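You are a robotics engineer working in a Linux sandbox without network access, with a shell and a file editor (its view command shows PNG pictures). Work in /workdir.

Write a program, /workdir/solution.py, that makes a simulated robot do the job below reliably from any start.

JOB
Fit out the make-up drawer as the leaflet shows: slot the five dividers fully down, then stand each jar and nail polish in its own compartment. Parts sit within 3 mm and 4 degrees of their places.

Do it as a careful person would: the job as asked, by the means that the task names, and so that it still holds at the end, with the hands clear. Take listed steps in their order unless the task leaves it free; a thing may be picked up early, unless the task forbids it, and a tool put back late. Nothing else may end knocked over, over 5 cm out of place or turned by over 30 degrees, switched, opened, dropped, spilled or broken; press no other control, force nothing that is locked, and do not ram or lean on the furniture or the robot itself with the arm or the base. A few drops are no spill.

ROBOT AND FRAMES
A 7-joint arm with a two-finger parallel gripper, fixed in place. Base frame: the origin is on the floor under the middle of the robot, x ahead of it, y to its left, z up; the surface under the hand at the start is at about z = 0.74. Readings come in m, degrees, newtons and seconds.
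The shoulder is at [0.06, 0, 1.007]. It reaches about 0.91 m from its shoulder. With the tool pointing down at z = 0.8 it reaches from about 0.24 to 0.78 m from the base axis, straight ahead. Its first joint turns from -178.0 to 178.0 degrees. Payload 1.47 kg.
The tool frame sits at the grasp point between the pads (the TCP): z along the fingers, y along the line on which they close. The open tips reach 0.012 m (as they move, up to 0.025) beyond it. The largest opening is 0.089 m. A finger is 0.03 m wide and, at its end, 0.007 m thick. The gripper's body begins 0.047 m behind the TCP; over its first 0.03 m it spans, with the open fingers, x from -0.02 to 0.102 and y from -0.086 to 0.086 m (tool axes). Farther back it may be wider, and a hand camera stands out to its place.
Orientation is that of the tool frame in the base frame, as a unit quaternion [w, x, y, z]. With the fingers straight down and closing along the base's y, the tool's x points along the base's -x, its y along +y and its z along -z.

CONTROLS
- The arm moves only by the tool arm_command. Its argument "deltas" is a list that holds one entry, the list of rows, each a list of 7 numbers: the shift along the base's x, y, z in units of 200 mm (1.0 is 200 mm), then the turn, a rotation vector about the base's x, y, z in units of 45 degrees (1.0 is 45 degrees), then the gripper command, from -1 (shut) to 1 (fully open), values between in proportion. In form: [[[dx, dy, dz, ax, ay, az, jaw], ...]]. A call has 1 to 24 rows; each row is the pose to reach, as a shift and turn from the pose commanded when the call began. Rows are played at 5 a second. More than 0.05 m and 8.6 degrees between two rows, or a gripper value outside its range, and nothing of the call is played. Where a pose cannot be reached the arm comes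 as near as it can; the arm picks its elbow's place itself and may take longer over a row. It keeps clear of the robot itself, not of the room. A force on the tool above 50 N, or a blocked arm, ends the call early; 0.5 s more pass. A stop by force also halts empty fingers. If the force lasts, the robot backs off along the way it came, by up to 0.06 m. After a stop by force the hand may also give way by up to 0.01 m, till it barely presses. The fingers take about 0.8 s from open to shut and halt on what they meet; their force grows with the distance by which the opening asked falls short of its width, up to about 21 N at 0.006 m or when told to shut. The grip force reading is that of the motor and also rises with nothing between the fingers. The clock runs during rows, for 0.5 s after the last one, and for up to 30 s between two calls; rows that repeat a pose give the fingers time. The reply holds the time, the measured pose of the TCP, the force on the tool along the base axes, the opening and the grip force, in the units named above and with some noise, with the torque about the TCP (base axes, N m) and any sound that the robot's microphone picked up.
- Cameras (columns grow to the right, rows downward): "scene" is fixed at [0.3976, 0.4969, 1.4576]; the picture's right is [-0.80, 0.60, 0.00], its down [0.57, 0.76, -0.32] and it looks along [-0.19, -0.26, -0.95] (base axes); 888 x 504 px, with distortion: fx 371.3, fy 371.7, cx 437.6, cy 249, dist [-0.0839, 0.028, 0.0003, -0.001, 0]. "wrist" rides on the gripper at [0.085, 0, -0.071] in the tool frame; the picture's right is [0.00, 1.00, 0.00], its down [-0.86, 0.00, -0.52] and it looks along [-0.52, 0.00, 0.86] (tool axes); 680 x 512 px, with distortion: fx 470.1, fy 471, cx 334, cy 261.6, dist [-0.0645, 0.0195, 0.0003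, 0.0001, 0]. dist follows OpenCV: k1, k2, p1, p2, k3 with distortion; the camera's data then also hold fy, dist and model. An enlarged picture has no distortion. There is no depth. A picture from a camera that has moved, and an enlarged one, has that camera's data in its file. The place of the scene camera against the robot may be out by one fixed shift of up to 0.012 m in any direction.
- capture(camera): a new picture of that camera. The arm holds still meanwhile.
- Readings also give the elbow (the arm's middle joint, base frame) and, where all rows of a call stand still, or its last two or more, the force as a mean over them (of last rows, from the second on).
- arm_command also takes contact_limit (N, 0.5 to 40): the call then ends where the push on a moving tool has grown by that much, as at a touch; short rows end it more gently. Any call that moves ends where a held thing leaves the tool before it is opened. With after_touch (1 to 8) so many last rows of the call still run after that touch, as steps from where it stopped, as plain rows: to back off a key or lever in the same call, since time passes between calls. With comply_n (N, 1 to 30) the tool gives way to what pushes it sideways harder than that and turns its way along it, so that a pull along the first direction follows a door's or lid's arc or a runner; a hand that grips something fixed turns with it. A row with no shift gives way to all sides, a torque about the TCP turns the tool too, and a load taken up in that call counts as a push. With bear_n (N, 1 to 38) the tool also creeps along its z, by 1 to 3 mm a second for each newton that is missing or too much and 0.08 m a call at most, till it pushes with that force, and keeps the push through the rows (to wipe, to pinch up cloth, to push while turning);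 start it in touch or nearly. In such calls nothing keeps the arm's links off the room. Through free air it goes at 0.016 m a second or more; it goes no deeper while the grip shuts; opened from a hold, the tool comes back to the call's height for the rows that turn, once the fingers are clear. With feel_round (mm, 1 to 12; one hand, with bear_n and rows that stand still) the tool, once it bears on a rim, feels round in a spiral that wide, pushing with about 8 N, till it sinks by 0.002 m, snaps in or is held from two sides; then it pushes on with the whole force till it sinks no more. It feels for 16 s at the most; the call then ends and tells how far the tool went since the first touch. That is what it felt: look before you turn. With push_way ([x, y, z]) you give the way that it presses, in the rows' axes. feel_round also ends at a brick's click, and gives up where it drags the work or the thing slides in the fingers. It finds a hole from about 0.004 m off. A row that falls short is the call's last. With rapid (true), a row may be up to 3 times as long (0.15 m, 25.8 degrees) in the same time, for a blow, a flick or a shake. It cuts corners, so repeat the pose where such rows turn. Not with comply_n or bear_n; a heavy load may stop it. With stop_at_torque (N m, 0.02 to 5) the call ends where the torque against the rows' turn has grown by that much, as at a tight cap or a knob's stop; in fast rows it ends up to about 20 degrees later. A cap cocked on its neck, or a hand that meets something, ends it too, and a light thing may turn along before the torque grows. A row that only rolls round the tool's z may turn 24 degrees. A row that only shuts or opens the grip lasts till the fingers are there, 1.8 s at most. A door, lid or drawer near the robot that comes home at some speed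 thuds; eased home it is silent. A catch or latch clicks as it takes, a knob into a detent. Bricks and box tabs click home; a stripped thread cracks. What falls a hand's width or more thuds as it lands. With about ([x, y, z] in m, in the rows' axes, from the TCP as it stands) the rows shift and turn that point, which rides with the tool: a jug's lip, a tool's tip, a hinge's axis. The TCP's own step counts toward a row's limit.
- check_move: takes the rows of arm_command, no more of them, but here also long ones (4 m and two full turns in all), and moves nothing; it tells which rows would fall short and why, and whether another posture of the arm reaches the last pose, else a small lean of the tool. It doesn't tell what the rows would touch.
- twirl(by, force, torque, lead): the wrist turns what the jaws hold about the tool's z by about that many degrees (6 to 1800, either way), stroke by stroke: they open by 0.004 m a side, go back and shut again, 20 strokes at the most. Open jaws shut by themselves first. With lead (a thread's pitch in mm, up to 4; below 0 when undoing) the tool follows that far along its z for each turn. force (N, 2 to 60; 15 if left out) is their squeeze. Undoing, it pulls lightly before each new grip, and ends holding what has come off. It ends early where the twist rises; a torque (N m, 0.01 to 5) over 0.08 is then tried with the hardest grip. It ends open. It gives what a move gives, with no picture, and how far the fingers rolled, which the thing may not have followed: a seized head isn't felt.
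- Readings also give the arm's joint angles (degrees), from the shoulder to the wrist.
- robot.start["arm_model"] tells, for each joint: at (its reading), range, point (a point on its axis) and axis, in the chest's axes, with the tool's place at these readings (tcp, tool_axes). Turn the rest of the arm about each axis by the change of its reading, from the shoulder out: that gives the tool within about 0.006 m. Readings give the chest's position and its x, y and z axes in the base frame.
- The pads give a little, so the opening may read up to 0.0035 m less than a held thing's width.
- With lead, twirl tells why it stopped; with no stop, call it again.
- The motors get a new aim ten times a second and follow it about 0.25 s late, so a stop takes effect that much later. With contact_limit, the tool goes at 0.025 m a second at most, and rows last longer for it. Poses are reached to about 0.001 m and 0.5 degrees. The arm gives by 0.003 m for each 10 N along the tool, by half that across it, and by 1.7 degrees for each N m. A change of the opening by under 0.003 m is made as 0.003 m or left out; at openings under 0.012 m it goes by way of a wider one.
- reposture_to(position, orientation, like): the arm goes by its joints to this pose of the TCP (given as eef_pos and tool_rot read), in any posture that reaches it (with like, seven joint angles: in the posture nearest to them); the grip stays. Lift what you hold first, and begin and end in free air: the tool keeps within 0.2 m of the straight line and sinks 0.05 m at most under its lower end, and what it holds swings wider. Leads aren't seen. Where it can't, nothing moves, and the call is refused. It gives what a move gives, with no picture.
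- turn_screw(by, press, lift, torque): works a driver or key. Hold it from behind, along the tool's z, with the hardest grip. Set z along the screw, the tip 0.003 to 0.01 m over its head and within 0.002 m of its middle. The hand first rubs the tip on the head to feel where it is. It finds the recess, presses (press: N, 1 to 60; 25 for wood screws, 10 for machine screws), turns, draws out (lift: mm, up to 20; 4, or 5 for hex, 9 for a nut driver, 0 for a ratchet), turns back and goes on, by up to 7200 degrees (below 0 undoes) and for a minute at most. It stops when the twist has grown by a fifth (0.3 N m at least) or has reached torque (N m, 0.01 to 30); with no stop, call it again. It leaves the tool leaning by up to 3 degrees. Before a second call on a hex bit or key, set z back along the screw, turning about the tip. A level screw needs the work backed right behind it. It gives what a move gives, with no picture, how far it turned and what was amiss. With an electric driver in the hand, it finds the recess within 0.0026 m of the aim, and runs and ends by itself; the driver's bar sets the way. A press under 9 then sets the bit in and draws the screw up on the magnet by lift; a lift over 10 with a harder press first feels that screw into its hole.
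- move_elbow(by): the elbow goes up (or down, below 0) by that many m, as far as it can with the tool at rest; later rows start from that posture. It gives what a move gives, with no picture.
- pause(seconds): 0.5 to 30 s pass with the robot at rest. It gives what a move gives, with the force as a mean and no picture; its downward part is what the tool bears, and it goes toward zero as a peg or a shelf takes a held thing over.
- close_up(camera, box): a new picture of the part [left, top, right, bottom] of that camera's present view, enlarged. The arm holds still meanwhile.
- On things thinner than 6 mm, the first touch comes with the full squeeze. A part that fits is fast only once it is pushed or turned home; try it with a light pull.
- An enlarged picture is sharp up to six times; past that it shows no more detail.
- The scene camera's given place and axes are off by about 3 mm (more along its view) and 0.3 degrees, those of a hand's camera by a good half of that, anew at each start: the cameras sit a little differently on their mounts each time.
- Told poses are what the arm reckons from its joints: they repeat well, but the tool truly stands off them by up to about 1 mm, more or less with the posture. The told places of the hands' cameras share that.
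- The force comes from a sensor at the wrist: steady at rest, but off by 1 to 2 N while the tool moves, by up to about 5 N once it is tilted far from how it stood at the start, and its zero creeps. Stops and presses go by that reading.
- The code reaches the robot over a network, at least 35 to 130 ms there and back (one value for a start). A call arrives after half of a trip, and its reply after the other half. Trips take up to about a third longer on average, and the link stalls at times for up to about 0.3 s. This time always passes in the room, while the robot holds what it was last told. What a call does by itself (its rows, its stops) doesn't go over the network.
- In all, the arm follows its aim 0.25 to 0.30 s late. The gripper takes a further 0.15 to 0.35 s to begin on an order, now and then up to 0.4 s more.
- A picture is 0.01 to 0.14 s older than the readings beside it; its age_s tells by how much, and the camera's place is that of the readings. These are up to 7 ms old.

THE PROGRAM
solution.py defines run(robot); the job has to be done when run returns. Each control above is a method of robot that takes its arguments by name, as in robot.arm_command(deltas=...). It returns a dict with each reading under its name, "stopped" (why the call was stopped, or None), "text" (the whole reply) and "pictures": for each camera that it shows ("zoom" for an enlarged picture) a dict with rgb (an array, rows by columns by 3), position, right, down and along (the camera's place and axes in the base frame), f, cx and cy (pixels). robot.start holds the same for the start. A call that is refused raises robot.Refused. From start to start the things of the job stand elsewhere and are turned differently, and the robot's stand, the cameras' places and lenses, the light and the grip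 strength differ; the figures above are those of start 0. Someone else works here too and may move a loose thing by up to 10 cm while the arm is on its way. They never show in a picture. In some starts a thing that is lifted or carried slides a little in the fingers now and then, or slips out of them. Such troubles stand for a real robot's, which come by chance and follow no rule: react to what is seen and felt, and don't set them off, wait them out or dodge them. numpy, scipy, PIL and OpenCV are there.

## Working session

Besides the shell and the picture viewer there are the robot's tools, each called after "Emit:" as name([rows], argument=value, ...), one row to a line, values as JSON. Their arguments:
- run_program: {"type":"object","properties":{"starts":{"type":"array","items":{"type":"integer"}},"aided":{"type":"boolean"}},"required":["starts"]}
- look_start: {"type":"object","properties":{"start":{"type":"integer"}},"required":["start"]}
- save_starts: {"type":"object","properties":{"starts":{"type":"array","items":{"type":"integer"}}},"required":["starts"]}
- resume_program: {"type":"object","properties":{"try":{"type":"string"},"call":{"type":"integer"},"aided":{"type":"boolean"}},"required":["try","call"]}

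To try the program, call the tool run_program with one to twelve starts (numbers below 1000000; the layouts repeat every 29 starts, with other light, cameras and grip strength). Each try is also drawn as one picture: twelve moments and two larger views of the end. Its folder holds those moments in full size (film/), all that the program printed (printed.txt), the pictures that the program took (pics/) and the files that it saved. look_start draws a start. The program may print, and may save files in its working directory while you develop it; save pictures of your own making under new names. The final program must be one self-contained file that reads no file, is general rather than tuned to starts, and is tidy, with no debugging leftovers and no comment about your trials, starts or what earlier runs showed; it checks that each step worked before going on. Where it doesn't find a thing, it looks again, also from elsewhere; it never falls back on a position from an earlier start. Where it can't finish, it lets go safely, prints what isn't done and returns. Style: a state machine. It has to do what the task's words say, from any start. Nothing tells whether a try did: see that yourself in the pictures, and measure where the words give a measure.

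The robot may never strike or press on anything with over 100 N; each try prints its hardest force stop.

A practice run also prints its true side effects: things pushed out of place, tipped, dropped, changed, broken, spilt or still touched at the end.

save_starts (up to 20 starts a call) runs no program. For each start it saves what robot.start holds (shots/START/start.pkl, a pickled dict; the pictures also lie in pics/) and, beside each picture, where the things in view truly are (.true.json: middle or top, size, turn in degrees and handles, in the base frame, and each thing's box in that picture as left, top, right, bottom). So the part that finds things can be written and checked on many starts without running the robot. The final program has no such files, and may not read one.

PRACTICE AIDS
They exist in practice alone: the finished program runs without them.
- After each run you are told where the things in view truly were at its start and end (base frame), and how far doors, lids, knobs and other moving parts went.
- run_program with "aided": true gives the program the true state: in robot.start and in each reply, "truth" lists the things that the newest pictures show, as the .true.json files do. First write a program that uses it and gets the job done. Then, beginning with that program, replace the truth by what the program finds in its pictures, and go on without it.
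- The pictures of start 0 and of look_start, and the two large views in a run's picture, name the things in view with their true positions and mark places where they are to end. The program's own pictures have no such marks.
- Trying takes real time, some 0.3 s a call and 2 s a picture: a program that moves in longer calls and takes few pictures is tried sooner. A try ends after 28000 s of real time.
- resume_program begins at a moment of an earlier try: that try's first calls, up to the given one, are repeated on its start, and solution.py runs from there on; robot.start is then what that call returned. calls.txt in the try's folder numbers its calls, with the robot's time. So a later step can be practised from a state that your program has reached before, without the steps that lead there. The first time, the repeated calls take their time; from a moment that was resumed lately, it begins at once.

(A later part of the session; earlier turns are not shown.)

```bash
cd /workdir; cat dev/src/p1_base.py dev/src/p2_vision.py
```

```text
"""Fit out the make-up drawer: five dividers, then the jars, then the nail polishes.

Everything is found by fitting models of the parts to pictures. The job is a state
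machine (class Job); each state checks its result and names the state that follows.
Lengths are in metres, angles in radians, poses are 4 x 4 matrices in the base frame.
"""
from dataclasses import dataclass, field, replace
from functools import cached_property, lru_cache
from itertools import combinations, islice, product

import cv2
import numpy as np
from scipy.optimize import least_squares, linear_sum_assignment
from scipy.spatial.transform import Rotation

DEG = np.pi / 180
UP = np.array([0.0, 0.0, 1.0])


# ---------------------------------------------------------------- geometry

def unit(v):
    v = np.asarray(v, float)
    return v / np.maximum(np.linalg.norm(v, axis=-1, keepdims=True), 1e-12)


def wrap(angle):
    return (angle + np.pi) % (2 * np.pi) - np.pi


def turn(vector):
    return cv2.Rodrigues(np.asarray(vector, float))[0]


def turn_vector(matrix):
    return Rotation.from_matrix(matrix).as_rotvec()


def make_pose(place=(0, 0, 0), axes=np.eye(3)):
    pose = np.eye(4)
    pose[:3, :3], pose[:3, 3] = axes, place
    return pose


def level_pose(place, yaw):
    return make_pose(place, turn(UP * yaw))


def axes_from(x, z):
    """Axes with the given z, and with x as near as it can be to the given one."""
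    z = unit(z)
    x = unit(x - z * (np.asarray(x) @ z))
    return np.column_stack([x, np.cross(z, x), z])


def apply(pose, points):
    return np.asarray(points, float) @ pose[:3, :3].T + pose[:3, 3]


def invert(pose):
    return make_pose(-pose[:3, :3].T @ pose[:3, 3], pose[:3, :3].T)


def nudge(pose, change):
    """The pose shifted by change[:3] and turned by change[3:], in its own axes."""
    return pose @ make_pose(change[:3], turn(change[3:]))


def shifted(pose, shift):
    return make_pose(pose[:3, 3] + shift, pose[:3, :3])


def yaw_of(pose):
    return np.arctan2(pose[1, 0], pose[0, 0])


def tilt_of(pose):
    return np.arccos(np.clip(pose[2, 2], -1, 1))


def gap(a, b):
    """Distance and angle between two poses."""
    return (np.linalg.norm(a[:3, 3] - b[:3, 3]),
            np.linalg.norm(turn_vector(a[:3, :3].T @ b[:3, :3])))


def heading(yaw):
    return np.array([np.cos(yaw), np.sin(yaw), 0.0])


# ---------------------------------------------------------------- the parts

TABLE_Z = 0.740
BOARD_Z = 0.749
BOARD_HALF = (0.350, 0.180)

# The drawer's frame: under the middle of its inside, x to the right, y to the back.
INSIDE_HALF = (0.132, 0.097)
WALL, LINER, SLOT = 0.012, 0.004, 0.005
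FLOOR_TOP, LINER_TOP, WALL_TOP, FRONT_TOP = 0.006, 0.050, 0.068, 0.078
SLOTS_X = (-0.065, 0.0, 0.065)
SLOTS_Y = (-0.032, 0.032)
COMPARTMENTS = list(product((-0.0975, -0.0325, 0.0325, 0.0975), (-0.0635, 0.0, 0.0635)))

DIVIDER_LENGTH = {'long': 0.263, 'short': 0.193}
DIVIDER_HEIGHT, DIVIDER_THICK, CHAMFER = 0.040, 0.004, 0.002
RACK = (('long', -0.325), ('long', -0.291),
        ('short', -0.257), ('short', -0.223), ('short', -0.189))

# Turned things: rings (height, radius) of the coloured body, then of the black cap.
SHAPES = {'jar': (((0.0, 0.0238), (0.001, 0.0245), (0.055, 0.0245), (0.056, 0.0235)),),
          'nail polish': (((0.0005, 0.0176), (0.0015, 0.0179), (0.0255, 0.0179), (0.032, 0.009)),
                          ((0.032, 0.0081), (0.060, 0.0081), (0.061, 0.0073)))}
GLOSS = {'jar': 0.0, 'nail polish': 0.0008}  # how near its outline a body shows no colour
GROOVE_Z = 0.037
ITEMS = (('pink', 'jar'), ('yellow', 'jar'), ('blue', 'jar'),
         ('teal', 'nail polish'), ('purple', 'nail polish'), ('red', 'nail polish'))

WHITE, WOOD, GREEN, OTHER = range(4)


@dataclass(eq=False)
class Body:
    """A rigid thing made of boxes: rows of low corner, high corner and material."""
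    boxes: np.ndarray
    pose: np.ndarray

    def at(self, pose):
        return replace(self, pose=pose)

    def hit(self, eye, rays):
        """How far each ray goes until it meets the thing, and the material there."""
        origin, local = apply(invert(self.pose), eye), rays @ self.pose[:3, :3]
        inverse = 1 / np.where(abs(local) < 1e-9, 1e-9, local)[:, None]
        a, b = (self.boxes[:, :3] - origin) * inverse, (self.boxes[:, 3:6] - origin) * inverse
        enter, leave = np.minimum(a, b).max(2), np.maximum(a, b).min(2)
        enter[(enter > leave) | (enter < 0)] = np.inf
        return enter.min(1), self.boxes[enter.argmin(1), 6]

    def distance(self, points):
        """The least distance of some points from the thing."""
        local = apply(invert(self.pose), points)
        apart = np.maximum(self.boxes[:, :3] - local.max(0), local.min(0) - self.boxes[:, 3:6]).max(1)
        boxes = self.boxes[apart <= max(0.03, apart.min())]
        beyond = np.maximum(boxes[:, :3] - local[:, None], local[:, None] - boxes[:, 3:6])
        return (np.linalg.norm(np.maximum(beyond, 0), axis=2) + np.minimum(beyond.max(2), 0)).min()


@dataclass(eq=False)
class Turned:
    """A jar or a nail polish. Its frame lies in the middle of its foot, with z along its axis."""
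    colour: str
    kind: str
    pose: np.ndarray

    def at(self, pose):
        return replace(self, pose=pose)

    @property
    def cylinders(self):
        """Low end, high end and radius of the body and of the cap."""
        return [(rings[0][0], rings[-1][0], rings[1][1]) for rings in SHAPES[self.kind]]

    @property
    def middle(self):
        return apply(self.pose, UP * self.cylinders[0][1] / 2)

    def hit(self, eye, rays):
        origin, local = apply(invert(self.pose), eye), rays @ self.pose[:3, :3] + 1e-9
        slope = (local[:, :2] ** 2).sum(1)
        nearest = -(local[:, :2] @ origin[:2]) / slope
        distance = np.full(len(rays), np.inf)
        for low, high, radius in self.cylinders:
            square = nearest ** 2 - (origin[:2] @ origin[:2] - (radius + 0.002) ** 2) / slope
            half = np.sqrt(np.maximum(square, 0))
            ends = np.sort((np.array([[low], [high + 0.002]]) - origin[2]) / local[:, 2], axis=0)
            enter, leave = np.maximum(nearest - half, ends[0]), np.minimum(nearest + half, ends[1])
            distance = np.minimum(distance, np.where((enter < leave) & (enter > 0), enter, np.inf))
        return distance, np.full(len(rays), OTHER)

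    def distance(self, points):
        x, y, z = apply(invert(self.pose), points).T
        beyond = np.array([(np.hypot(x, y) - radius, np.maximum(low - z, z - high))
                           for low, high, radius in self.cylinders])
        return (np.linalg.norm(np.maximum(beyond, 0), axis=1) + np.minimum(beyond.max(1), 0)).min()


@lru_cache(maxsize=None)
def ring_points(rings, count=48):
    return np.array([radius * heading(angle) + z * UP for z, radius in rings
                     for angle in np.arange(count) * 2 * np.pi / count])


def corners(low, high):
    return np.array(list(product(*zip(low, high))), float)


def box_skin(low, high, spacing):
    lines = [np.linspace(a, b, max(2, int(np.ceil((b - a) / spacing)) + 1)) for a, b in zip(low, high)]
    points = np.array(list(product(*lines)))
    return points[(np.isclose(points, low) | np.isclose(points, high)).any(1)]


def drawer_boxes():
    a, b = INSIDE_HALF
    boxes = [(-a, -b, 0, a, b, FLOOR_TOP, WHITE),
             (-a - WALL, -b, 0, -a, b + WALL, WALL_TOP, WHITE),
             (a, -b, 0, a + WALL, b + WALL, WALL_TOP, WHITE),
             (-a, b, 0, a, b + WALL, WALL_TOP, WHITE),
             (-0.152, -b - WALL, 0, 0.152, -b, FRONT_TOP, WHITE),
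             (-0.013, -b - WALL - 0.025, 0.026, 0.013, -b - WALL, 0.052, OTHER)]
    for y, (x0, x1) in product((-b, b - LINER), between_slots(a, SLOTS_X)):
        boxes.append((x0, y, FLOOR_TOP, x1, y + LINER, LINER_TOP, WOOD))
    for x, (y0, y1) in product((-a, a - LINER), between_slots(b, SLOTS_Y)):
        boxes.append((x, y0, FLOOR_TOP, x + LINER, y1, LINER_TOP, WOOD))
    return np.array(boxes)


def between_slots(half, slots):
    ends = [-half] + [s + side * SLOT / 2 for s in slots for side in (-1, 1)] + [half]
    return list(zip(ends[::2], ends[1::2]))


def divider_boxes(kind):
    """A divider about its middle; the long ones are notched from above, the short from below."""
    a, t, h = DIVIDER_LENGTH[kind] / 2, DIVIDER_THICK / 2, DIVIDER_HEIGHT / 2
    way, slots = (1, SLOTS_X) if kind == 'long' else (-1, SLOTS_Y)
    spans = [(-a + CHAMFER, a - CHAMFER, 0, -h), (-a, a, 0, -h + CHAMFER)]
    for x0, x1 in between_slots(a, slots):
        spans += [(x0, x1, 0, h - CHAMFER), (x0 + CHAMFER, x1 - CHAMFER, 0, h)]
    return np.array([(x0, -t, min(way * z0, way * z1), x1, t, max(way * z0, way * z1), WOOD)
                     for x0, x1, z0, z1 in spans])


def board_boxes():
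    a, b = BOARD_HALF
    boxes = [(-a, -b, TABLE_Z - BOARD_Z, a, b, 0, GREEN)]
    for (kind, x), side in product(RACK, (-1, 1)):
        y = side * (DIVIDER_LENGTH[kind] / 2 - 0.034)
        boxes.append((x - 0.010, y - 0.010, 0, x + 0.010, y + 0.010, 0.015, OTHER))
    return np.array(boxes)


def rack_pose(x):
    """Where a divider stands in its rack, in the board's frame."""
    return level_pose((x, 0, DIVIDER_HEIGHT / 2), np.pi / 2)


def slot_poses(kind):
    """Where the dividers of a kind belong, in the drawer's frame."""
    z = FLOOR_TOP + DIVIDER_HEIGHT / 2
    if kind == 'long':
        return [level_pose((0, y, z), 0) for y in SLOTS_Y]
    return [level_pose((x, 0, z), np.pi / 2) for x in SLOTS_X]


def placed_boxes(boxes, pose):
    """Boxes carried over by a pose that turns them by right angles."""
    a, b = apply(pose, boxes[:, :3]), apply(pose, boxes[:, 3:6])
    return np.column_stack([np.minimum(a, b), np.maximum(a, b), boxes[:, 6]])


# ---------------------------------------------------------------- pictures

# Hue (degrees), its tolerance, and the range of saturation.
COLOURS = {'pink': (341, 20, 0.17, 0.56), 'blue': (213, 15, 0.38, 1.1),
           'yellow': (52, 11, 0.42, 1.1), 'red': (358, 14, 0.56, 1.1),
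           'purple': (270, 26, 0.33, 1.1), 'teal': (174, 22, 0.47, 1.1),
           WOOD: (30, 15, 0.38, 1.1), GREEN: (150, 55, 0.09, 0.48)}

# Mixes of red, green and blue that are higher on the first material than on the second.
CONTRAST = {(WHITE, WOOD): (-0.45, 0, 1), (WHITE, GREEN): (1, -0.6, 0), (WOOD, GREEN): (1, -1, 0)}


def ramp(value, middle, width):
    return np.clip((value - middle) / width + 0.5, 0, 1)


class View:
    """A picture freed of distortion, with its camera. `hidden` marks pixels of no use."""
    BORDER = 20

    def __init__(self, picture):
        f, cx, cy = picture['f'], picture['cx'], picture['cy']
        lens = np.array([[f, 0, cx], [0, picture.get('fy', f), cy], [0, 0, 1]])
        self.f, self.centre = f, np.array([cx, cy]) + self.BORDER
        flat = np.array([[f, 0, self.centre[0]], [0, f, self.centre[1]], [0, 0, 1]])
        height, width = picture['rgb'].shape[:2]
        self.size = (width + 2 * self.BORDER, height + 2 * self.BORDER)
        x, y = cv2.initUndistortRectifyMap(lens, np.array(picture.get('dist', np.zeros(5)), float),
                                           None, flat, self.size, cv2.CV_32FC1)
        self.rgb = cv2.remap(picture['rgb'].astype(np.float32), x, y, cv2.INTER_CUBIC,
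                             borderMode=cv2.BORDER_REPLICATE).clip(0, 255)
        self.hidden = ((x < 1) | (y < 1) | (x > width - 2) | (y > height - 2)).astype(np.uint8)
        left, _, right = np.linalg.svd(np.column_stack([picture[k] for k in ('right', 'down', 'along')]))
        self.told = make_pose(picture['position'], left @ right)
        self.pose = self.told
        self._maps = {}

    def correct(self, mounting):
        self.pose = nudge(self.told, mounting)

    @property
    def eye(self):
        return self.pose[:3, 3]

    def project(self, points):
        seen = (points - self.eye) @ self.pose[:3, :3]
        return seen[..., :2] / np.maximum(seen[..., 2:], 1e-3) * self.f + self.centre

    def rays(self, pixels):
        flat = (np.asarray(pixels, float) - self.centre) / self.f
        return unit(np.concatenate([flat, np.ones_like(flat[..., :1])], -1) @ self.pose[:3, :3].T)

    def on_level(self, pixels, z):
        rays = self.rays(pixels)
        return self.eye + rays * (z - self.eye[2]) / np.minimum(rays[..., 2:], -1e-3)

    @staticmethod
    def sample(image, pixels, outside=0.0):
        grid = pixels.reshape(pixels.shape[0], -1, 2).astype(np.float32)
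        values = cv2.remap(image, grid, None, cv2.INTER_LINEAR, borderValue=(outside,) * 3)
        return values.reshape(pixels.shape[:-1] + image.shape[2:])

    def shows(self, pixels):
        return self.sample(self.hidden, pixels, 1) == 0

    def outline(self, points):
        """The convex outline of some points in the picture."""
        return cv2.convexHull(self.project(points).clip(-2e4, 2e4).astype(np.float32))[:, 0]

    def hide(self, points):
        cv2.fillConvexPoly(self.hidden, self.outline(points).round().astype(np.int32), 1)

    @cached_property
    def hsv(self):
        return cv2.split(cv2.cvtColor(cv2.GaussianBlur(self.rgb, (0, 0), 0.8) / 255, cv2.COLOR_RGB2HSV))

    @cached_property
    def darkness(self):
        return -0.6 * np.log(cv2.GaussianBlur(self.rgb, (0, 0), 0.6).max(2) + 12)

    def likeness(self, colour):
        """How much each pixel looks like a colour or a material, from 0 to 1."""
        if colour not in self._maps:
            hue, saturation, value = self.hsv
            if colour == WHITE:
                like = ramp(-saturation, -0.30, 0.12) * ramp(value, 0.45, 0.6) * (1 - self.likeness(GREEN))
            else:
                middle, tolerance, low, high = COLOURS[colour]
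                off = abs((hue - middle + 180) % 360 - 180)
                like = (ramp(-off, -tolerance, 6) * ramp(saturation, low, 0.08)
                        * ramp(-saturation, -high, 0.08) * ramp(value, 0.08, 0.05))
            self._maps[colour] = like.astype(np.float32)
        return self._maps[colour]


# ---------------------------------------------------------------- fitting models to pictures

def cast(eye, rays, things, ground):
    """The material that each ray meets first, and how far away."""
    material = np.full(len(rays), ground)
    distance = (TABLE_Z - eye[2]) / np.minimum(rays[:, 2], -1e-3)
    for thing in things:
        far, kind = thing.hit(eye, rays)
        nearer = far < distance
        material[nearer], distance[nearer] = kind[nearer], far[nearer]
    return material, distance


def search_level(view, start, pattern, reach, yaws, step):
    """Try a grid of level poses round `start`; return the best and its score (0 to 1).

    pattern(pose) lists pairs of an image and the points where that image should be bright."""
    span = np.arange(-reach, reach + step / 2, step)
    shifts = np.array([(x, y, 0) for x, y in product(span, span) if np.hypot(x, y) <= reach + step / 2])
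    moved = (shifts @ view.pose[:3, :3]).astype(np.float32)
    best = (start, 0.0)
    for yaw in yaws:
        pose, scores = start @ level_pose((0, 0, 0), yaw), []
        for image, points in pattern(pose):
            spots = ((points - view.eye) @ view.pose[:3, :3]).astype(np.float32) + moved[:, None]
            pixels = spots[..., :2] / np.maximum(spots[..., 2:], 1e-3) * view.f + view.centre
            scores.append(view.sample(image, pixels, 0.35).mean(1))
        score = np.mean(scores, 0)
        if score.max() > best[1]:
            best = (shifted(pose, shifts[score.argmax()]), float(score.max()))
    return best


def search_body(view, body, reach, yaws, step, ground):
    """search_level for a thing made of boxes, by the colours of its materials."""
    low, high = body.boxes[:, :3].min(0), body.boxes[:, 3:6].max(0)
    margin = np.array([0.03, 0.03, 0])
    aims = np.random.default_rng(0).uniform(low - margin, high + margin, (2000, 3))
    blur = max(0.5, 0.4 * step * view.f / np.linalg.norm(body.pose[:3, 3] - view.eye))
    images = {m: cv2.GaussianBlur(np.where(view.hidden, np.float32(0.35), view.likeness(m)), (0, 0), blur)
              for m in (WHITE, WOOD, GREEN)}

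    def pattern(pose):
        rays = unit(apply(pose, aims) - view.eye)
        material, distance = cast(view.eye, rays, [body.at(pose)], ground)
        points = view.eye + rays * distance[:, None]
        return [(image, points[material == m][:160]) for m, image in images.items() if (material == m).sum() > 10]
    return search_level(view, body.pose, pattern, reach, yaws, step)


def seek_body(view, body, reach, yaw_reach, ground=GREEN):
    """search_body from coarse to fine."""
    step, yaw_step = np.clip(reach / 12, 0.004, 0.014), min(10 * DEG, yaw_reach / 3)
    pose, _ = search_body(view, body, reach, np.arange(-yaw_reach, yaw_reach * 1.01, yaw_step), step, ground)
    pose, _ = search_body(view, body.at(pose), 2 * step, np.linspace(-1, 1, 7) * yaw_step, step / 2.5, ground)
    return search_body(view, body.at(pose), 0.005, np.linspace(-1.5, 1.5, 7) * DEG, 0.001, ground)


def seek_drawer(view):
    """Search all of the arm's range that a view shows for the drawer, its front toward the robot."""
    best = (None, 0.0)
    for azimuth in np.arange(-180, 180, 30) * DEG:
        seed = level_pose(0.57 * heading(azimuth) + BOARD_Z * UP, azimuth - np.pi / 2)
        if view.shows(view.project(apply(seed, [(0, 0, 0), (0, 0.15, 0), (0, -0.15, 0)]))).any():
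            best = max(best, seek_body(view, Body(drawer_boxes(), seed), 0.24, 90 * DEG), key=lambda b: b[1])
    pose, score = best
    if pose is not None and pose[:2, 1] @ pose[:2, 3] < 0:
        pose = pose @ level_pose((0, 0, 0), np.pi)
    return pose, score


@lru_cache(maxsize=32)
def edge_points(boxes, spacing=0.006):
    """Points along the edges of the boxes, the edges' directions, and weights."""
    boxes, points, ways, weights = np.array(boxes), [], [], []
    for box, axis in product(boxes[boxes[:, 6] != OTHER], range(3)):
        length = box[3 + axis] - box[axis]
        if length > 0.012:
            along, weight = np.linspace(0.004, length - 0.004, int(length / spacing)), 1.0
        elif axis == 1 and np.all(boxes[:, 6] == WOOD):
            along, weight = [length / 2], 2.0
        else:
            continue
        for t, corner in product(along, product((0, 1), repeat=2)):
            share = np.insert(np.array(corner, float), axis, t / length)
            points.append(box[:3] + share * (box[3:6] - box[:3]))
            ways.append(np.eye(3)[axis])
            weights.append(weight)
    return np.array(points), np.array(ways), np.array(weights)


def profiles(view, image, pixels, normals, reach):
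    """An image's values on short lines across an outline, at half-pixel steps."""
    steps = np.arange(-reach - 1, reach + 1.01, 0.5)
    along = normals[:, ::-1] * (1, -1)
    grid = (pixels[:, None, None] + normals[:, None, None] * steps[:, None, None]
            + along[:, None, None] * np.array([-1.5, -0.5, 0.5, 1.5])[:, None])
    return view.sample(image, grid).mean(2), steps


def steepest(values, steps):
    """Where each profile rises most, and how much; nothing if that is at one of its ends."""
    rise = values[:, 4:] - values[:, :-4] + values[:, 3:-1] - values[:, 1:-3]
    rows, peak = np.arange(len(rise)), rise.argmax(1)
    inner = np.clip(peak, 1, rise.shape[1] - 2)
    a, b, c = rise[rows, inner - 1], rise[rows, inner], rise[rows, inner + 1]
    place = steps[2:-2][inner] + np.clip(0.25 * (a - c) / np.minimum(a - 2 * b + c, -1e-6), -0.5, 0.5)
    return place, np.where(peak == inner, b, 0.0)


@dataclass
class Marks:
    """Edge points of a model, each with the spot and normal found for it in a view."""
    view: View
    points: np.ndarray
    pixels: np.ndarray
    normals: np.ndarray
    weights: np.ndarray
    expected: int
    slack: float = 1.5

    def misses(self, pose):
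        return ((self.view.project(apply(pose, self.points)) - self.pixels) * self.normals).sum(1)


def box_marks(view, body, others, reach):
    """Look for the edges of a thing made of boxes where it stands out against another material."""
    points, ways, weights = edge_points(tuple(map(tuple, body.boxes)))
    world = apply(body.pose, points)
    pixels = view.project(world)
    along = view.project(apply(body.pose, points + ways * 0.001)) - pixels
    normals = unit(along)[:, ::-1] * (-1, 1)
    keep = ((np.linalg.norm(along, axis=1) > 0.25) & view.shows(pixels + normals * (reach + 2))
            & view.shows(pixels - normals * (reach + 2)))
    sides = {}
    for offset in (-0.3, 0.3, -2.5, 2.5):
        rays = view.rays(pixels[keep] + normals[keep] * offset)
        material, distance = np.full(len(keep), OTHER), np.zeros(len(keep))
        material[keep], distance[keep] = cast(view.eye, rays, [body, *others], WHITE)
        sides[offset] = material, distance
        keep &= material != OTHER
        if offset == 0.3:
            depth = np.minimum(distance, sides[-0.3][1]) - np.linalg.norm(world - view.eye, axis=1)
            keep &= (material != sides[-0.3][0]) & (abs(depth) < 0.002) & (abs(distance - sides[-0.3][1]) > 0.003)
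        elif abs(offset) > 1:
            keep &= material == sides[np.sign(offset) * 0.3][0]
    points, pixels, normals, weights = points[keep], pixels[keep], normals[keep], weights[keep]
    if not keep.any():
        return Marks(view, points, pixels, normals, weights, 0)
    mixes = np.array([CONTRAST[b, a] if (b, a) in CONTRAST else -np.array(CONTRAST[a, b])
                      for a, b in zip(sides[-0.3][0][keep], sides[0.3][0][keep])])
    colours, steps = profiles(view, view.rgb, pixels, normals, reach)
    place, rise = steepest((colours * mixes[:, None]).sum(2), steps)
    found = rise > 10
    pixels = pixels + normals * place[:, None]
    return Marks(view, points[found], pixels[found], normals[found], weights[found], len(found))


def outline_points(view, pose, rings, count):
    """Points of a turned part that make its outline in a view, their pixels and inward normals."""
    points = ring_points(rings)
    pixels = view.project(apply(pose, points))
    loop = cv2.convexHull(pixels.astype(np.float32), returnPoints=False)[:, 0]
    loop = np.append(loop, loop[0])
    sides = np.diff(pixels[loop], axis=0)
    run = np.concatenate([[0], np.cumsum(np.linalg.norm(sides, axis=1))])
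    at = np.linspace(0, run[-1], count, endpoint=False)
    points = np.column_stack([np.interp(at, run, column) for column in points[loop].T])
    normals = unit(sides)[np.searchsorted(run, at, 'right') - 1][:, ::-1] * (-1, 1)
    return points, view.project(apply(pose, points)), normals


def in_sight(view, item, points, normals, others, cover):
    """Which points of an item's edge are hidden neither by other things nor by the rings `cover`."""
    world = apply(item.pose, points)
    pixels = view.project(world)
    keep = view.shows(pixels + normals * 3) & view.shows(pixels - normals * 3)
    for offset in (-1.5, 1.5):
        distance = cast(view.eye, view.rays(pixels + normals * offset), others, OTHER)[1]
        keep &= distance > np.linalg.norm(world - view.eye, axis=1) - 0.008
    if cover:
        outline = view.outline(apply(item.pose, ring_points(cover)))
        keep &= [cv2.pointPolygonTest(outline, tuple(p), True) < -2.5 for p in pixels.tolist()]
    return keep


def outline_marks(view, item, others, reach):
    """Look for the outline of an item's coloured body and of its black cap."""
    parts, found, expected = SHAPES[item.kind], [], 0
    from_top = apply(invert(item.pose), view.eye)[2] > parts[0][-1][0]
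    for index, rings in enumerate(parts):
        rings = rings if index else tuple((z, radius - GLOSS[item.kind]) for z, radius in rings)
        points, pixels, normals = outline_points(view, item.pose, rings, 36 if index else 60)
        cover = parts[1 - index] if len(parts) > 1 and not (index and from_top) else None
        keep = in_sight(view, item, points, normals, others, cover)
        if keep.any():
            points, pixels, normals = points[keep], pixels[keep], normals[keep]
            image = view.darkness if index else view.likeness(item.colour)
            place, rise = steepest(*profiles(view, image, pixels, normals, reach))
            pixels = pixels + normals * place[:, None]
            good = (rise > 0.3) & view.shows(pixels - normals * 2)
            found.append(np.column_stack([points, pixels, normals, np.full(len(good), 1 - index / 2)])[good])
            expected += len(good)
    rows = np.vstack(found or [np.zeros((0, 8))])
    return Marks(view, rows[:, :3], rows[:, 3:5], rows[:, 5:7], rows[:, 7], expected, 2.2)


def rim_marks(view, item, others, reach):
    """Look for the upper rim of a standing item's body, which is sharper than its outline."""
    body, *cap = SHAPES[item.kind]
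    points = ring_points((body[-2],))
    pixels = view.project(apply(item.pose, points))
    normals = unit(np.roll(pixels, -1, 0) - np.roll(pixels, 1, 0))[:, ::-1] * (-1, 1)
    keep = in_sight(view, item, points, normals, others, cap and cap[0])
    colours, steps = profiles(view, np.sqrt(view.rgb), pixels, normals, reach)
    mixes = unit(colours[:, -2:].mean(1) - colours[:, :2].mean(1))
    place, rise = steepest((colours * mixes[:, None]).sum(2), steps)
    found = keep & (rise > 1)
    pixels = pixels + normals * place[:, None]
    return Marks(view, points[found], pixels[found], normals[found], np.ones(found.sum()), keep.sum())


@dataclass
class Fit:
    """A fitted pose, the share and number of edge points that bear it out, and its uncertainty."""
    pose: np.ndarray
    support: float = 0.0
    count: int = 0
    sigma: np.ndarray = field(default_factory=lambda: np.ones(6))
    marks: list = field(default_factory=list)


def solve(misses, start, spread, scale):
    """Robust least squares with a prior round zero. Returns the values and their uncertainty."""
    def terms(x):
        r = misses(x * spread) / scale
        return np.concatenate([np.sign(r) * np.sqrt(np.log1p(r * r)), x])
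    result = least_squares(terms, start / spread, method='lm', max_nfev=30 * len(start))
    return result.x * spread, np.sqrt(np.diag(np.linalg.inv(result.jac.T @ result.jac))) * spread


def fit_thing(views, thing, spread, others=(), reaches=(7, 4, 2.5, 2), find_marks=None):
    """Fit a thing's edges to the views; `spread` tells how far each part of its pose may be off."""
    find_marks = find_marks or (box_marks if isinstance(thing, Body) else outline_marks)
    spread, change = np.array(spread), np.zeros(6)
    for reach in reaches:
        guess = thing.at(nudge(thing.pose, change))
        marks = [find_marks(view, guess, others, reach) for view in views]
        if sum(len(m.points) for m in marks) < 12:
            return Fit(thing.pose)

        def misses(change):
            pose = nudge(thing.pose, change)
            return np.concatenate([m.misses(pose) * m.weights for m in marks])
        change, sigma = solve(misses, change, spread, max(0.7, reach / 3))
    pose = nudge(thing.pose, change)
    count = int(sum((abs(m.misses(pose)) < m.slack).sum() for m in marks))
    return Fit(pose, count / sum(m.expected for m in marks), count, sigma, marks)


def calibrate(fits):
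    """The hand camera's error of mounting, from fits of a level body in several views."""
    groups, anchors = [], []
    for fit in fits:
        if not anchors or gap(fit.pose, anchors[-1])[0] > 0.012 or gap(fit.pose, anchors[-1])[1] > 1.5 * DEG:
            anchors.append(level_pose((*fit.pose[:2, 3], BOARD_Z), yaw_of(fit.pose)))
        groups.append(len(anchors) - 1)
    spread = np.concatenate([[0.002] * 3, [0.2 * DEG] * 3, [0.01, 0.01, 0.02] * len(anchors),
                             [0.0002] * 3 * len(fits)])

    def misses(x):
        places = x[6:6 + 3 * len(anchors)].reshape(-1, 3)
        slack = x[6 + 3 * len(anchors):].reshape(-1, 3)
        terms = []
        for fit, group, shift in zip(fits, groups, slack):
            marks = fit.marks[0]
            marks.view.correct(x[:6])
            pose = anchors[group] @ level_pose((*places[group, :2], 0), places[group, 2])
            terms.append(marks.misses(shifted(pose, shift)))
        return np.concatenate(terms)
    return solve(misses, np.zeros(len(spread)), spread, 1.0)[0][:6]
```

```bash
cd /workdir; cat dev/src/p3_find.py dev/src/p4_arm.py
```

```text
# ---------------------------------------------------------------- finding jars and nail polishes

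FREE = (0.03, 0.03, 0.03, 40 * DEG, 40 * DEG, 0.1 * DEG)
STANDING = (0.02, 0.02, 0.00005, 0.02 * DEG, 0.02 * DEG, 0.02 * DEG)
LYING = (0.00005, 0.005, 0.005, 8 * DEG, 0.02 * DEG, 0.02 * DEG)


def blob_rays(view, item):
    """Rays to the patches of the item's colour that are about as large as it is."""
    mask = ((view.likeness(item.colour) > 0.5) & (view.hidden == 0)).astype(np.uint8)
    mask = cv2.morphologyEx(mask, cv2.MORPH_OPEN, np.ones((3, 3), np.uint8))
    _, _, stats, centres = cv2.connectedComponentsWithStats(mask)
    _, height, radius = item.cylinders[0]
    rays = []
    for area, centre in sorted(zip(stats[1:, 4], centres[1:]), key=lambda blob: -blob[0])[:12]:
        scale = np.linalg.norm(view.on_level(centre, BOARD_Z + height / 2) - view.eye) / view.f
        if 0.25 < area * scale ** 2 / (2 * radius * height) < 3:
            rays.append(view.rays(centre))
    return rays


def item_seeds(views, item):
    """Points where the middle of the item may be: where rays cross, or meet its height."""
    lines = [(view.eye, ray) for view in views for ray in blob_rays(view, item)]
    crossings = []
    for (a, way_a), (b, way_b) in combinations(lines, 2):
        if np.linalg.norm(a - b) > 0.05 and way_a @ way_b < 0.985:
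            s, t = np.linalg.lstsq(np.column_stack([way_a, -way_b]), b - a, rcond=None)[0]
            p, q = a + s * way_a, b + t * way_b
            if np.linalg.norm(p - q) < 0.018 and TABLE_Z < p[2] < TABLE_Z + 0.13:
                crossings.append((np.linalg.norm(p - q), (p + q) / 2))
    z = BOARD_Z + item.cylinders[0][1] / 2
    points = [point for _, point in sorted(crossings, key=lambda c: c[0])]
    points += [eye + ray * (z - eye[2]) / ray[2] for eye, ray in lines if ray[2] < -0.2]
    seeds = []
    for point in points:
        if all(np.linalg.norm(point - seed) > 0.025 for seed in seeds):
            seeds.append(point)
    return seeds


def groove_contrast(views, pose):
    """How much a jar stands out along the line where the groove under its lid should be."""
    contrasts = [0.0]
    for view in views:
        eye = apply(invert(pose), view.eye)
        arc = [0.0245 * heading(np.arctan2(eye[1], eye[0]) + angle) for angle in np.linspace(-0.8, 0.8, 17)]
        heights = GROOVE_Z + np.linspace(-0.005, 0.005, 21)
        pixels = view.project(apply(pose, np.add(arc, UP * heights[:, None, None])))
        seen = view.shows(pixels).all(0)
        if np.hypot(*eye[:2]) > 0.35 * abs(eye[2]) and seen.sum() > 5:
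            shade = np.log(view.sample(view.rgb, pixels)[:, seen] + 12)
            before, after = shade[4:-4] - shade[:-8], shade[4:-4] - shade[8:]
            line = np.where(before * after > 0, np.minimum(abs(before), abs(after)), 0).max(2)
            contrasts.append(np.median(line, axis=1).max())
    return max(contrasts)


def locate_item(views, item, others, wanted):
    """Fit the item to the views in every likely posture, at places that are wanted; return the best fit."""
    half = item.cylinders[0][1] / 2
    turns = 4 if item.kind == 'jar' else 8
    postures = [np.eye(3)] + [axes_from(UP, heading(k * np.pi / 4)) for k in range(turns)]
    seeds = [seed for seed in item_seeds(views, item) if wanted(seed)]
    guesses = [] if item.pose is None else [item.pose]
    guesses += [make_pose(seed - axes[:, 2] * half, axes) for axes in postures for seed in seeds[:5]]
    best = Fit(item.pose)
    for guess in guesses:
        fit = fit_thing(views, item.at(guess), FREE, others, reaches=(14, 8, 4, 3))
        if fit.count > 25 and fit.support > best.support and TABLE_Z < item.at(fit.pose).middle[2] < TABLE_Z + 0.13:
            best = fit
        if best.support > 0.85:
            break
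    if best.support and item.kind == 'jar':
        flipped = best.pose @ make_pose(2 * half * UP, turn((np.pi, 0, 0)))
        evidence = groove_contrast(views, flipped) - groove_contrast(views, best.pose)
        if evidence + 0.02 * (flipped[2, 2] - best.pose[2, 2]) > 0:
            best = replace(best, pose=flipped)
    return best


def grounded(item, grounds):
    """The item's pose, stood or laid exactly on the ground if it nearly is; else its x points upward."""
    middle, axis, tilt = item.middle, item.pose[:3, 2], tilt_of(item.pose)
    _, length, radius = item.cylinders[0]
    height = cast(middle, -UP[None], grounds, OTHER)[1][0]
    if tilt < 8 * DEG and abs(height - length / 2) < 0.006:
        return make_pose(middle - UP * height)
    if abs(tilt - np.pi / 2) < 9 * DEG and abs(height - radius) < 0.005:
        middle, axis = middle + UP * (radius - height), unit(axis * (1, 1, 0))
    return make_pose(middle - axis * length / 2, axes_from(UP, axis))


def refit_item(views, item, others):
    """Fit an item that may have slid a little, but has kept its posture."""
    if tilt_of(item.pose) > 2 * DEG:
        return fit_thing(views, item, LYING, others)
    outline = fit_thing(views, item, STANDING, others, (14, 8, 4, 2.5))
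    rim = fit_thing(views, item.at(outline.pose), STANDING, others, (5, 3, 2.5), rim_marks)
    return replace(rim, support=(outline.support + rim.support) / 2) if outline.support > 0.15 else outline


# ---------------------------------------------------------------- the leaflet

# The card's frame: in the middle of its foot, x to the right, y up along its face.
CARD = make_pose((0, 0, 0), turn((60 * DEG, 0, 0)))
CARD_HALF, CARD_HEIGHT = 0.213, 0.306
RULES_ACROSS = [((-0.2, y), (0.2, y)) for y in (0.010, 0.1416, 0.2735)]
RULES_UPWARD = [((x, 0.010), (x, 0.2735)) for x in (-0.2026, -0.1018, 0.2026)] + [
    ((0.0, 0.1416), (0.0, 0.2735)), ((0.1018, 0.1416), (0.1018, 0.2735)), ((0.0508, 0.010), (0.0508, 0.1416))]
PLAN_MIDDLE, PLAN_SCALE = np.array([0.1265, 0.0717]), 0.429


def on_card(pose, points):
    points = np.asarray(points)
    return apply(pose @ CARD, np.concatenate([points, np.zeros_like(points[..., :1])], -1))


def seek_leaflet(view, guess):
    """Find the leaflet by the rules between its panels, in a view that has it upright."""
    light = -view.darkness
    ridges = [ramp(np.minimum(np.roll(light, 3, axis), np.roll(light, -3, axis)) - light, 0.025, 0.03)
              for axis in (0, 1)]
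    lines = [np.vstack([np.linspace(a, b, 24) for a, b in rules]) for rules in (RULES_ACROSS, RULES_UPWARD)]
    pose, score = guess, 0.0
    for reach, yaw_reach, step, width in ((0.11, 14 * DEG, 0.004, 5), (0.008, 2 * DEG, 0.001, 2)):
        images = [cv2.dilate(cv2.blur(ridge, shape[::-1]), np.ones((width, width), np.uint8))
                  for ridge, shape in zip(ridges, ((1, 5), (5, 1)))]
        pose, score = search_level(view, pose, lambda p: [(i, on_card(p, x)) for i, x in zip(images, lines)],
                                   reach, np.linspace(-yaw_reach, yaw_reach, 21), step)
    return pose, score


def plan_corners(pose):
    return on_card(pose, PLAN_MIDDLE + corners((-0.08, -0.07), (0.08, 0.07)))


def read_plan(view, pose):
    """The compartment that the leaflet's view from above gives to each colour, if all are legible."""
    disc = ring_points(tuple((0, radius) for radius in (0.003, 0.005, 0.007, 0.009)), 16)[:, :2]
    pixels = view.project(on_card(pose, PLAN_MIDDLE + PLAN_SCALE * np.array(COMPARTMENTS)[:, None] + disc))
    shares = np.array([view.sample(view.likeness(colour), pixels).mean(1) for colour, _ in ITEMS])
    rows, cells = linear_sum_assignment(-shares)
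    note('plan shares', shares[rows, cells].round(2), cells)
    if shares[rows, cells].min() < 0.1:
        return None
    return {colour: COMPARTMENTS[cell] for (colour, _), cell in zip(ITEMS, cells)}

# ---------------------------------------------------------------- the hand and what is in its way

FULL_OPENING = 0.0887
CAMERA_PLACE = np.array([0.085, 0.0, -0.071])
CAMERA_WAY = unit([-0.52, 0.0, 0.86])
PAD_HALF, PAD_LENGTH = 0.0155, 0.038


def tip_reach(opening):
    """How far the finger tips lie beyond the TCP; the fingers ride on 55 mm links."""
    return np.sqrt(0.055 ** 2 - (0.0355 - (FULL_OPENING - opening) / 2) ** 2) - 0.030


def finger_boxes(opening):
    """Pad and back rib of the finger on the tool's +y side."""
    y, tip = opening / 2, tip_reach(opening)
    return [((-PAD_HALF, y, tip - PAD_LENGTH), (PAD_HALF, y + 0.007, tip)),
            ((-0.012, y + 0.007, tip - 0.052), (0.012, y + 0.0135, tip - 0.008))]


@lru_cache(maxsize=None)
def hand_points(opening):
    """Points on the skin of the hand, in the tool's frame."""
    finger = np.vstack([box_skin(low, high, 0.007) for low, high in finger_boxes(opening)])
    joint = np.array([0, opening / 2 + 0.016, tip_reach(opening) - 0.044])
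    knuckle = np.array([0, 0.055 + 0.385 * opening, -0.039 - 0.28 * opening])
    link = np.vstack([np.linspace(joint + (x, 0, 0), knuckle + (x / 2, 0, 0), 6) for x in (-0.015, 0, 0.015)]
                     + [np.linspace(knuckle, (0, 0.052, -0.090), 4)])
    camera = box_skin((-0.014, -0.014, -0.026), (0.014, 0.014, 0.002), 0.014)
    rest = [link, link * (1, -1, 1),
            box_skin((-0.024, -0.050, -0.075), (0.024, 0.050, -0.047), 0.013),
            box_skin((-0.034, -0.050, -0.160), (0.034, 0.050, -0.085), 0.025),
            box_skin((-0.057, -0.017, -0.122), (-0.034, 0.017, -0.080), 0.017),
            box_skin((-0.042, -0.048, -0.290), (0.042, 0.048, -0.185), 0.035),
            np.linspace((0.035, 0, -0.117), (0.075, 0, -0.088), 4),
            apply(make_pose(CAMERA_PLACE, axes_from((1, 0, 0), CAMERA_WAY)), camera)]
    return np.vstack([finger, finger * (1, -1, 1), *rest])


def clearance(tool, opening, things):
    """The least distance of the hand from the things and from the table."""
    points = apply(tool, hand_points(round(opening, 3)))
    least = points[:, 2].min() - TABLE_Z
    for thing in things:
        if least > -0.003:
            least = min(least, thing.distance(points))
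    return least


def camera_aim(target, distance, yaw, lean=0.0):
    """The tool pose that puts the target in the middle of the hand's picture.

    The camera stands on the side `yaw`; `lean` swings the fingers toward that side,
    and at 31 degrees the camera looks straight down."""
    axes = axes_from(heading(yaw), heading(yaw) * np.sin(lean) - UP * np.cos(lean))
    return make_pose(target - axes @ (CAMERA_WAY * distance + CAMERA_PLACE), axes)


# ---------------------------------------------------------------- the arm

class Trouble(Exception):
    """A step did not work."""


class Kinematics:
    """The arm's joints, for planning postures with the elbow up."""
    BEND = (36 * DEG, 168 * DEG)

    def __init__(self, start):
        model, chest = start['arm_model'], np.array(start['chest position'])
        self.rest = np.radians(model['at'])
        self.limits = np.radians(model['range']) + (4 * DEG, -4 * DEG)
        self.limits[3] = self.BEND
        self.pivots, self.axes = np.array(model['point']) + chest, unit(model['axis'])
        self.tool = make_pose(np.array(model['tcp']) + chest, np.transpose(model['tool_axes']))
        self.shoulder = self.pivots[0]

    def forward(self, joints):
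        frame, axes, pivots = np.eye(4), [], []
        for axis, pivot, angle in zip(self.axes, self.pivots, joints - self.rest):
            axes.append(frame[:3, :3] @ axis)
            pivots.append(apply(frame, pivot))
            spin = turn(axis * angle)
            frame = frame @ make_pose(pivot - spin @ pivot, spin)
        return frame @ self.tool, np.array(axes), np.array(pivots)

    def polar(self, pose):
        """A tool pose as azimuth, radius, height, spin about the tool and two parts of lean."""
        x, y = pose[:2, 3] - self.shoulder[:2]
        azimuth = np.arctan2(y, x)
        axes = turn(-UP * azimuth) @ pose[:3, :3]
        lean = unit(np.cross(-UP, axes[:, 2])) * np.arccos(np.clip(-axes[2, 2], -1, 1))
        return np.array([azimuth, np.hypot(x, y), pose[2, 3], yaw_of(turn(-lean) @ axes), *lean[:2]])

    def from_polar(self, values):
        azimuth, radius, z, spin, *lean = values
        axes = turn(UP * azimuth) @ turn([*lean, 0]) @ axes_from(heading(spin), -UP)
        return make_pose(self.shoulder * (1, 1, 0) + radius * heading(azimuth) + z * UP, axes)

    def solve(self, pose):
        """Joint angles for a tool pose, or None if it is out of comfortable reach."""
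        azimuth, _, _, spin, _, _ = self.polar(pose)
        joints = np.array([azimuth, 0.3, 0.0, 1.6, 0.0, 1.1, -spin])
        last = np.inf
        for count in range(40):
            tool, axes, pivots = self.forward(joints)
            error = np.concatenate([pose[:3, 3] - tool[:3, 3],
                                    0.3 * cv2.Rodrigues(pose[:3, :3] @ tool[:3, :3].T)[0][:, 0]])
            size = np.linalg.norm(error)
            if size < 3e-4:
                return joints
            if count > 6 and size > 0.97 * last:
                break
            last = size
            jacobian = np.vstack([np.cross(axes, tool[:3, 3] - pivots).T, 0.3 * axes.T])
            jacobian[:, 2] = 0
            change = jacobian.T @ np.linalg.solve(jacobian @ jacobian.T + 1e-4 * np.eye(6), error)
            joints = np.clip(joints + change * min(1, 0.5 / abs(change).max()), *self.limits.T)
        return None

    def reaches(self, *poses):
        return all(self.solve(pose) is not None for pose in poses)


class Arm:
    """Moves, grips and pictures. `aim` is the pose that was commanded last."""
    TRAVEL_Z = 0.93

    def __init__(self, robot):
        self.robot, self.reading = robot, robot.start
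        self.kinematics = Kinematics(robot.start)
        self.aim = self.pose
        self.asked = 0.0 if robot.start['finger_force'] > 8 else self.opening
        self.mounting = np.zeros(6)
        self.free_radius = 0.62

    @property
    def pose(self):
        w, x, y, z = self.reading['tool_rot']
        return make_pose(self.reading['eef_pos'], Rotation.from_quat([x, y, z, w]).as_matrix())

    @property
    def opening(self):
        return self.reading['gripper_width']

    @property
    def holding(self):
        return self.asked == 0 and self.opening > 0.0015

    @property
    def wrench(self):
        return np.array([self.reading['force'], self.reading['torque']])

    def play(self, path, **options):
        """Go through the poses of a path. Returns why the arm stopped early, or None."""
        jaw = float(np.clip(2 * self.asked / FULL_OPENING - 1, -1, 1))
        for first in range(0, len(path), 20):
            part = path[first:first + 20]
            rows = [[*((pose[:3, 3] - self.aim[:3, 3]) / 0.2),
                     *(turn_vector(pose[:3, :3] @ self.aim[:3, :3].T) / (45 * DEG)), jaw] for pose in part]
            self.reading = self.robot.arm_command(deltas=[np.array(rows).tolist()], **options)
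            self.aim = part[-1]
            if self.reading['stopped']:
                self.aim = self.pose
                return self.reading['stopped']
        return None

    def stands_at(self, pose):
        distance, angle = gap(self.pose, pose)
        return distance < 0.004 and angle < 2 * DEG

    def follow(self, path):
        """Go through free air, and make sure of the arrival."""
        stop = self.play(path)
        if not stop and not self.stands_at(path[-1]):
            self.aim = self.pose
            if np.linalg.norm(self.wrench[0]) < 6:
                stop = self.play(self.line(path[-1], 0.02) + [path[-1]])
        if stop or not self.stands_at(path[-1]):
            self.aim = self.pose
            raise Trouble(stop or 'the arm fell short')

    def line(self, goal, step):
        distance, angle = gap(self.aim, goal)
        count = int(np.ceil(max(distance / step, angle / min(7 * DEG, 6 * step), 1)))
        spin = turn_vector(goal[:3, :3] @ self.aim[:3, :3].T)
        return [make_pose(self.aim[:3, 3] + (goal[:3, 3] - self.aim[:3, 3]) * share,
                          turn(spin * share) @ self.aim[:3, :3])
                for share in np.arange(1, count + 1) / count]

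    def move(self, goal, step=0.025):
        """Go straight to a pose through free air."""
        if max(gap(self.aim, goal)) > 1e-4:
            self.follow(self.line(goal, step) + [goal])

    def settle(self, goal):
        """Go slowly to a pose and stand there for a steady reading of the force."""
        stop = self.play(self.line(goal, 0.003) + [goal] * 2)
        if stop:
            raise Trouble(stop)

    def true_up(self, goal):
        """Go to a pose, then take out what the arm misses it by."""
        self.move(goal, 0.01)
        self.aim = self.pose
        self.settle(goal)

    def feel(self, goal, limit, step=0.003):
        """Go straight to a pose, but stop at a touch. Returns True if it touched."""
        stop = self.play(self.line(goal, step) + [goal], contact_limit=limit)
        if stop and 'left the tool' in stop:
            raise Trouble(stop)
        return bool(stop)

    def swing(self, goal):
        """Go round the shoulder, keeping the last joint within its range."""
        a, b = self.kinematics.polar(self.aim), self.kinematics.polar(goal)
        b[0] = a[0] + wrap(b[0] - a[0])
        fine = [self.kinematics.from_polar(a + (b - a) * share) for share in np.linspace(0, 1, 41)]
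        distance, angle = np.array([gap(p, q) for p, q in zip(fine, fine[1:])]).max(0) * 40
        count = int(np.ceil(1.4 * max(distance / 0.035, angle / (8 * DEG), 0.5)))
        eased = np.arange(1, count + 1) / count
        eased -= 0.39 * np.sin(2 * np.pi * eased) / (2 * np.pi)
        self.follow([self.kinematics.from_polar(a + (b - a) * share) for share in eased] + [goal])

    def raised(self, pose, z, radius=np.inf):
        """The pose lifted to a height, and drawn in to a radius or as far as reach demands."""
        lifted = shifted(pose, UP * max(0.0, z - pose[2, 3]))
        inward = unit(-pose[:3, 3] * (1, 1, 0))
        least = max(0.0, np.hypot(*pose[:2, 3]) - radius - max(0.0, lifted[2, 3] - self.TRAVEL_Z) / 2)
        options = (shifted(lifted, inward * (least + d)) for d in np.arange(0, 0.15, 0.01))
        return next((option for option in options if self.kinematics.reaches(option)), lifted)

    def travel(self, goal):
        """Take the hand to a pose by way of free air, with the elbow up."""
        above = self.raised(goal, self.TRAVEL_Z, self.free_radius)
        joints = self.kinematics.solve(above)
        if joints is None:
            raise Trouble('a pose is out of reach')
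        self.move(self.raised(self.aim, self.TRAVEL_Z), 0.035)
        self.move(self.raised(self.aim, self.TRAVEL_Z, self.free_radius), 0.035)
        x, y, z, w = Rotation.from_matrix(above[:3, :3]).as_quat().tolist()
        try:
            self.reading = self.robot.reposture_to(position=above[:3, 3].tolist(), orientation=[w, x, y, z],
                                                   like=np.degrees(joints).tolist())
        except self.robot.Refused:
            self.swing(above)
        if self.reading['stopped'] or not self.stands_at(above):
            self.aim = self.pose
            raise Trouble(self.reading['stopped'] or 'the arm fell short')
        self.aim = above
        self.move(self.raised(goal, self.TRAVEL_Z), 0.02)
        self.move(goal)

    def carry(self, goal, z, overhang):
        """Take a held thing, which sticks out by `overhang`, to a pose by way of the height z."""
        self.move(self.raised(self.aim, z), 0.015)
        self.move(self.raised(self.aim, z, self.free_radius - overhang))
        self.swing(self.raised(goal, z, self.free_radius - overhang))
        self.move(self.raised(goal, z))
        self.move(goal, 0.015)

    def grip(self, opening):
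        if abs(opening - self.asked) > 1e-4:
            self.asked = opening
            self.play([self.aim])

    def view(self, camera='wrist'):
        view = View(self.robot.capture(camera=camera)['pictures'][camera])
        if camera == 'wrist':
            view.correct(self.mounting)
            for (low, high), side in product(finger_boxes(self.opening), (1, -1)):
                view.hide(apply(self.pose, corners(np.subtract(low, 0.001), np.add(high, 0.001)) * (1, side, 1)))
        return view

    def close_up(self, view, points):
        """An enlarged picture of the part of the hand's present view that holds some points."""
        pixels = np.clip(view.project(points) - View.BORDER, 0, np.array(view.size) - 2 * View.BORDER - 1)
        box = np.concatenate([pixels.min(0), pixels.max(0)]).astype(int).tolist()
        zoom = View(self.robot.close_up(camera='wrist', box=box)['pictures']['zoom'])
        zoom.pose = view.pose @ invert(view.told) @ zoom.told
        return zoom
```

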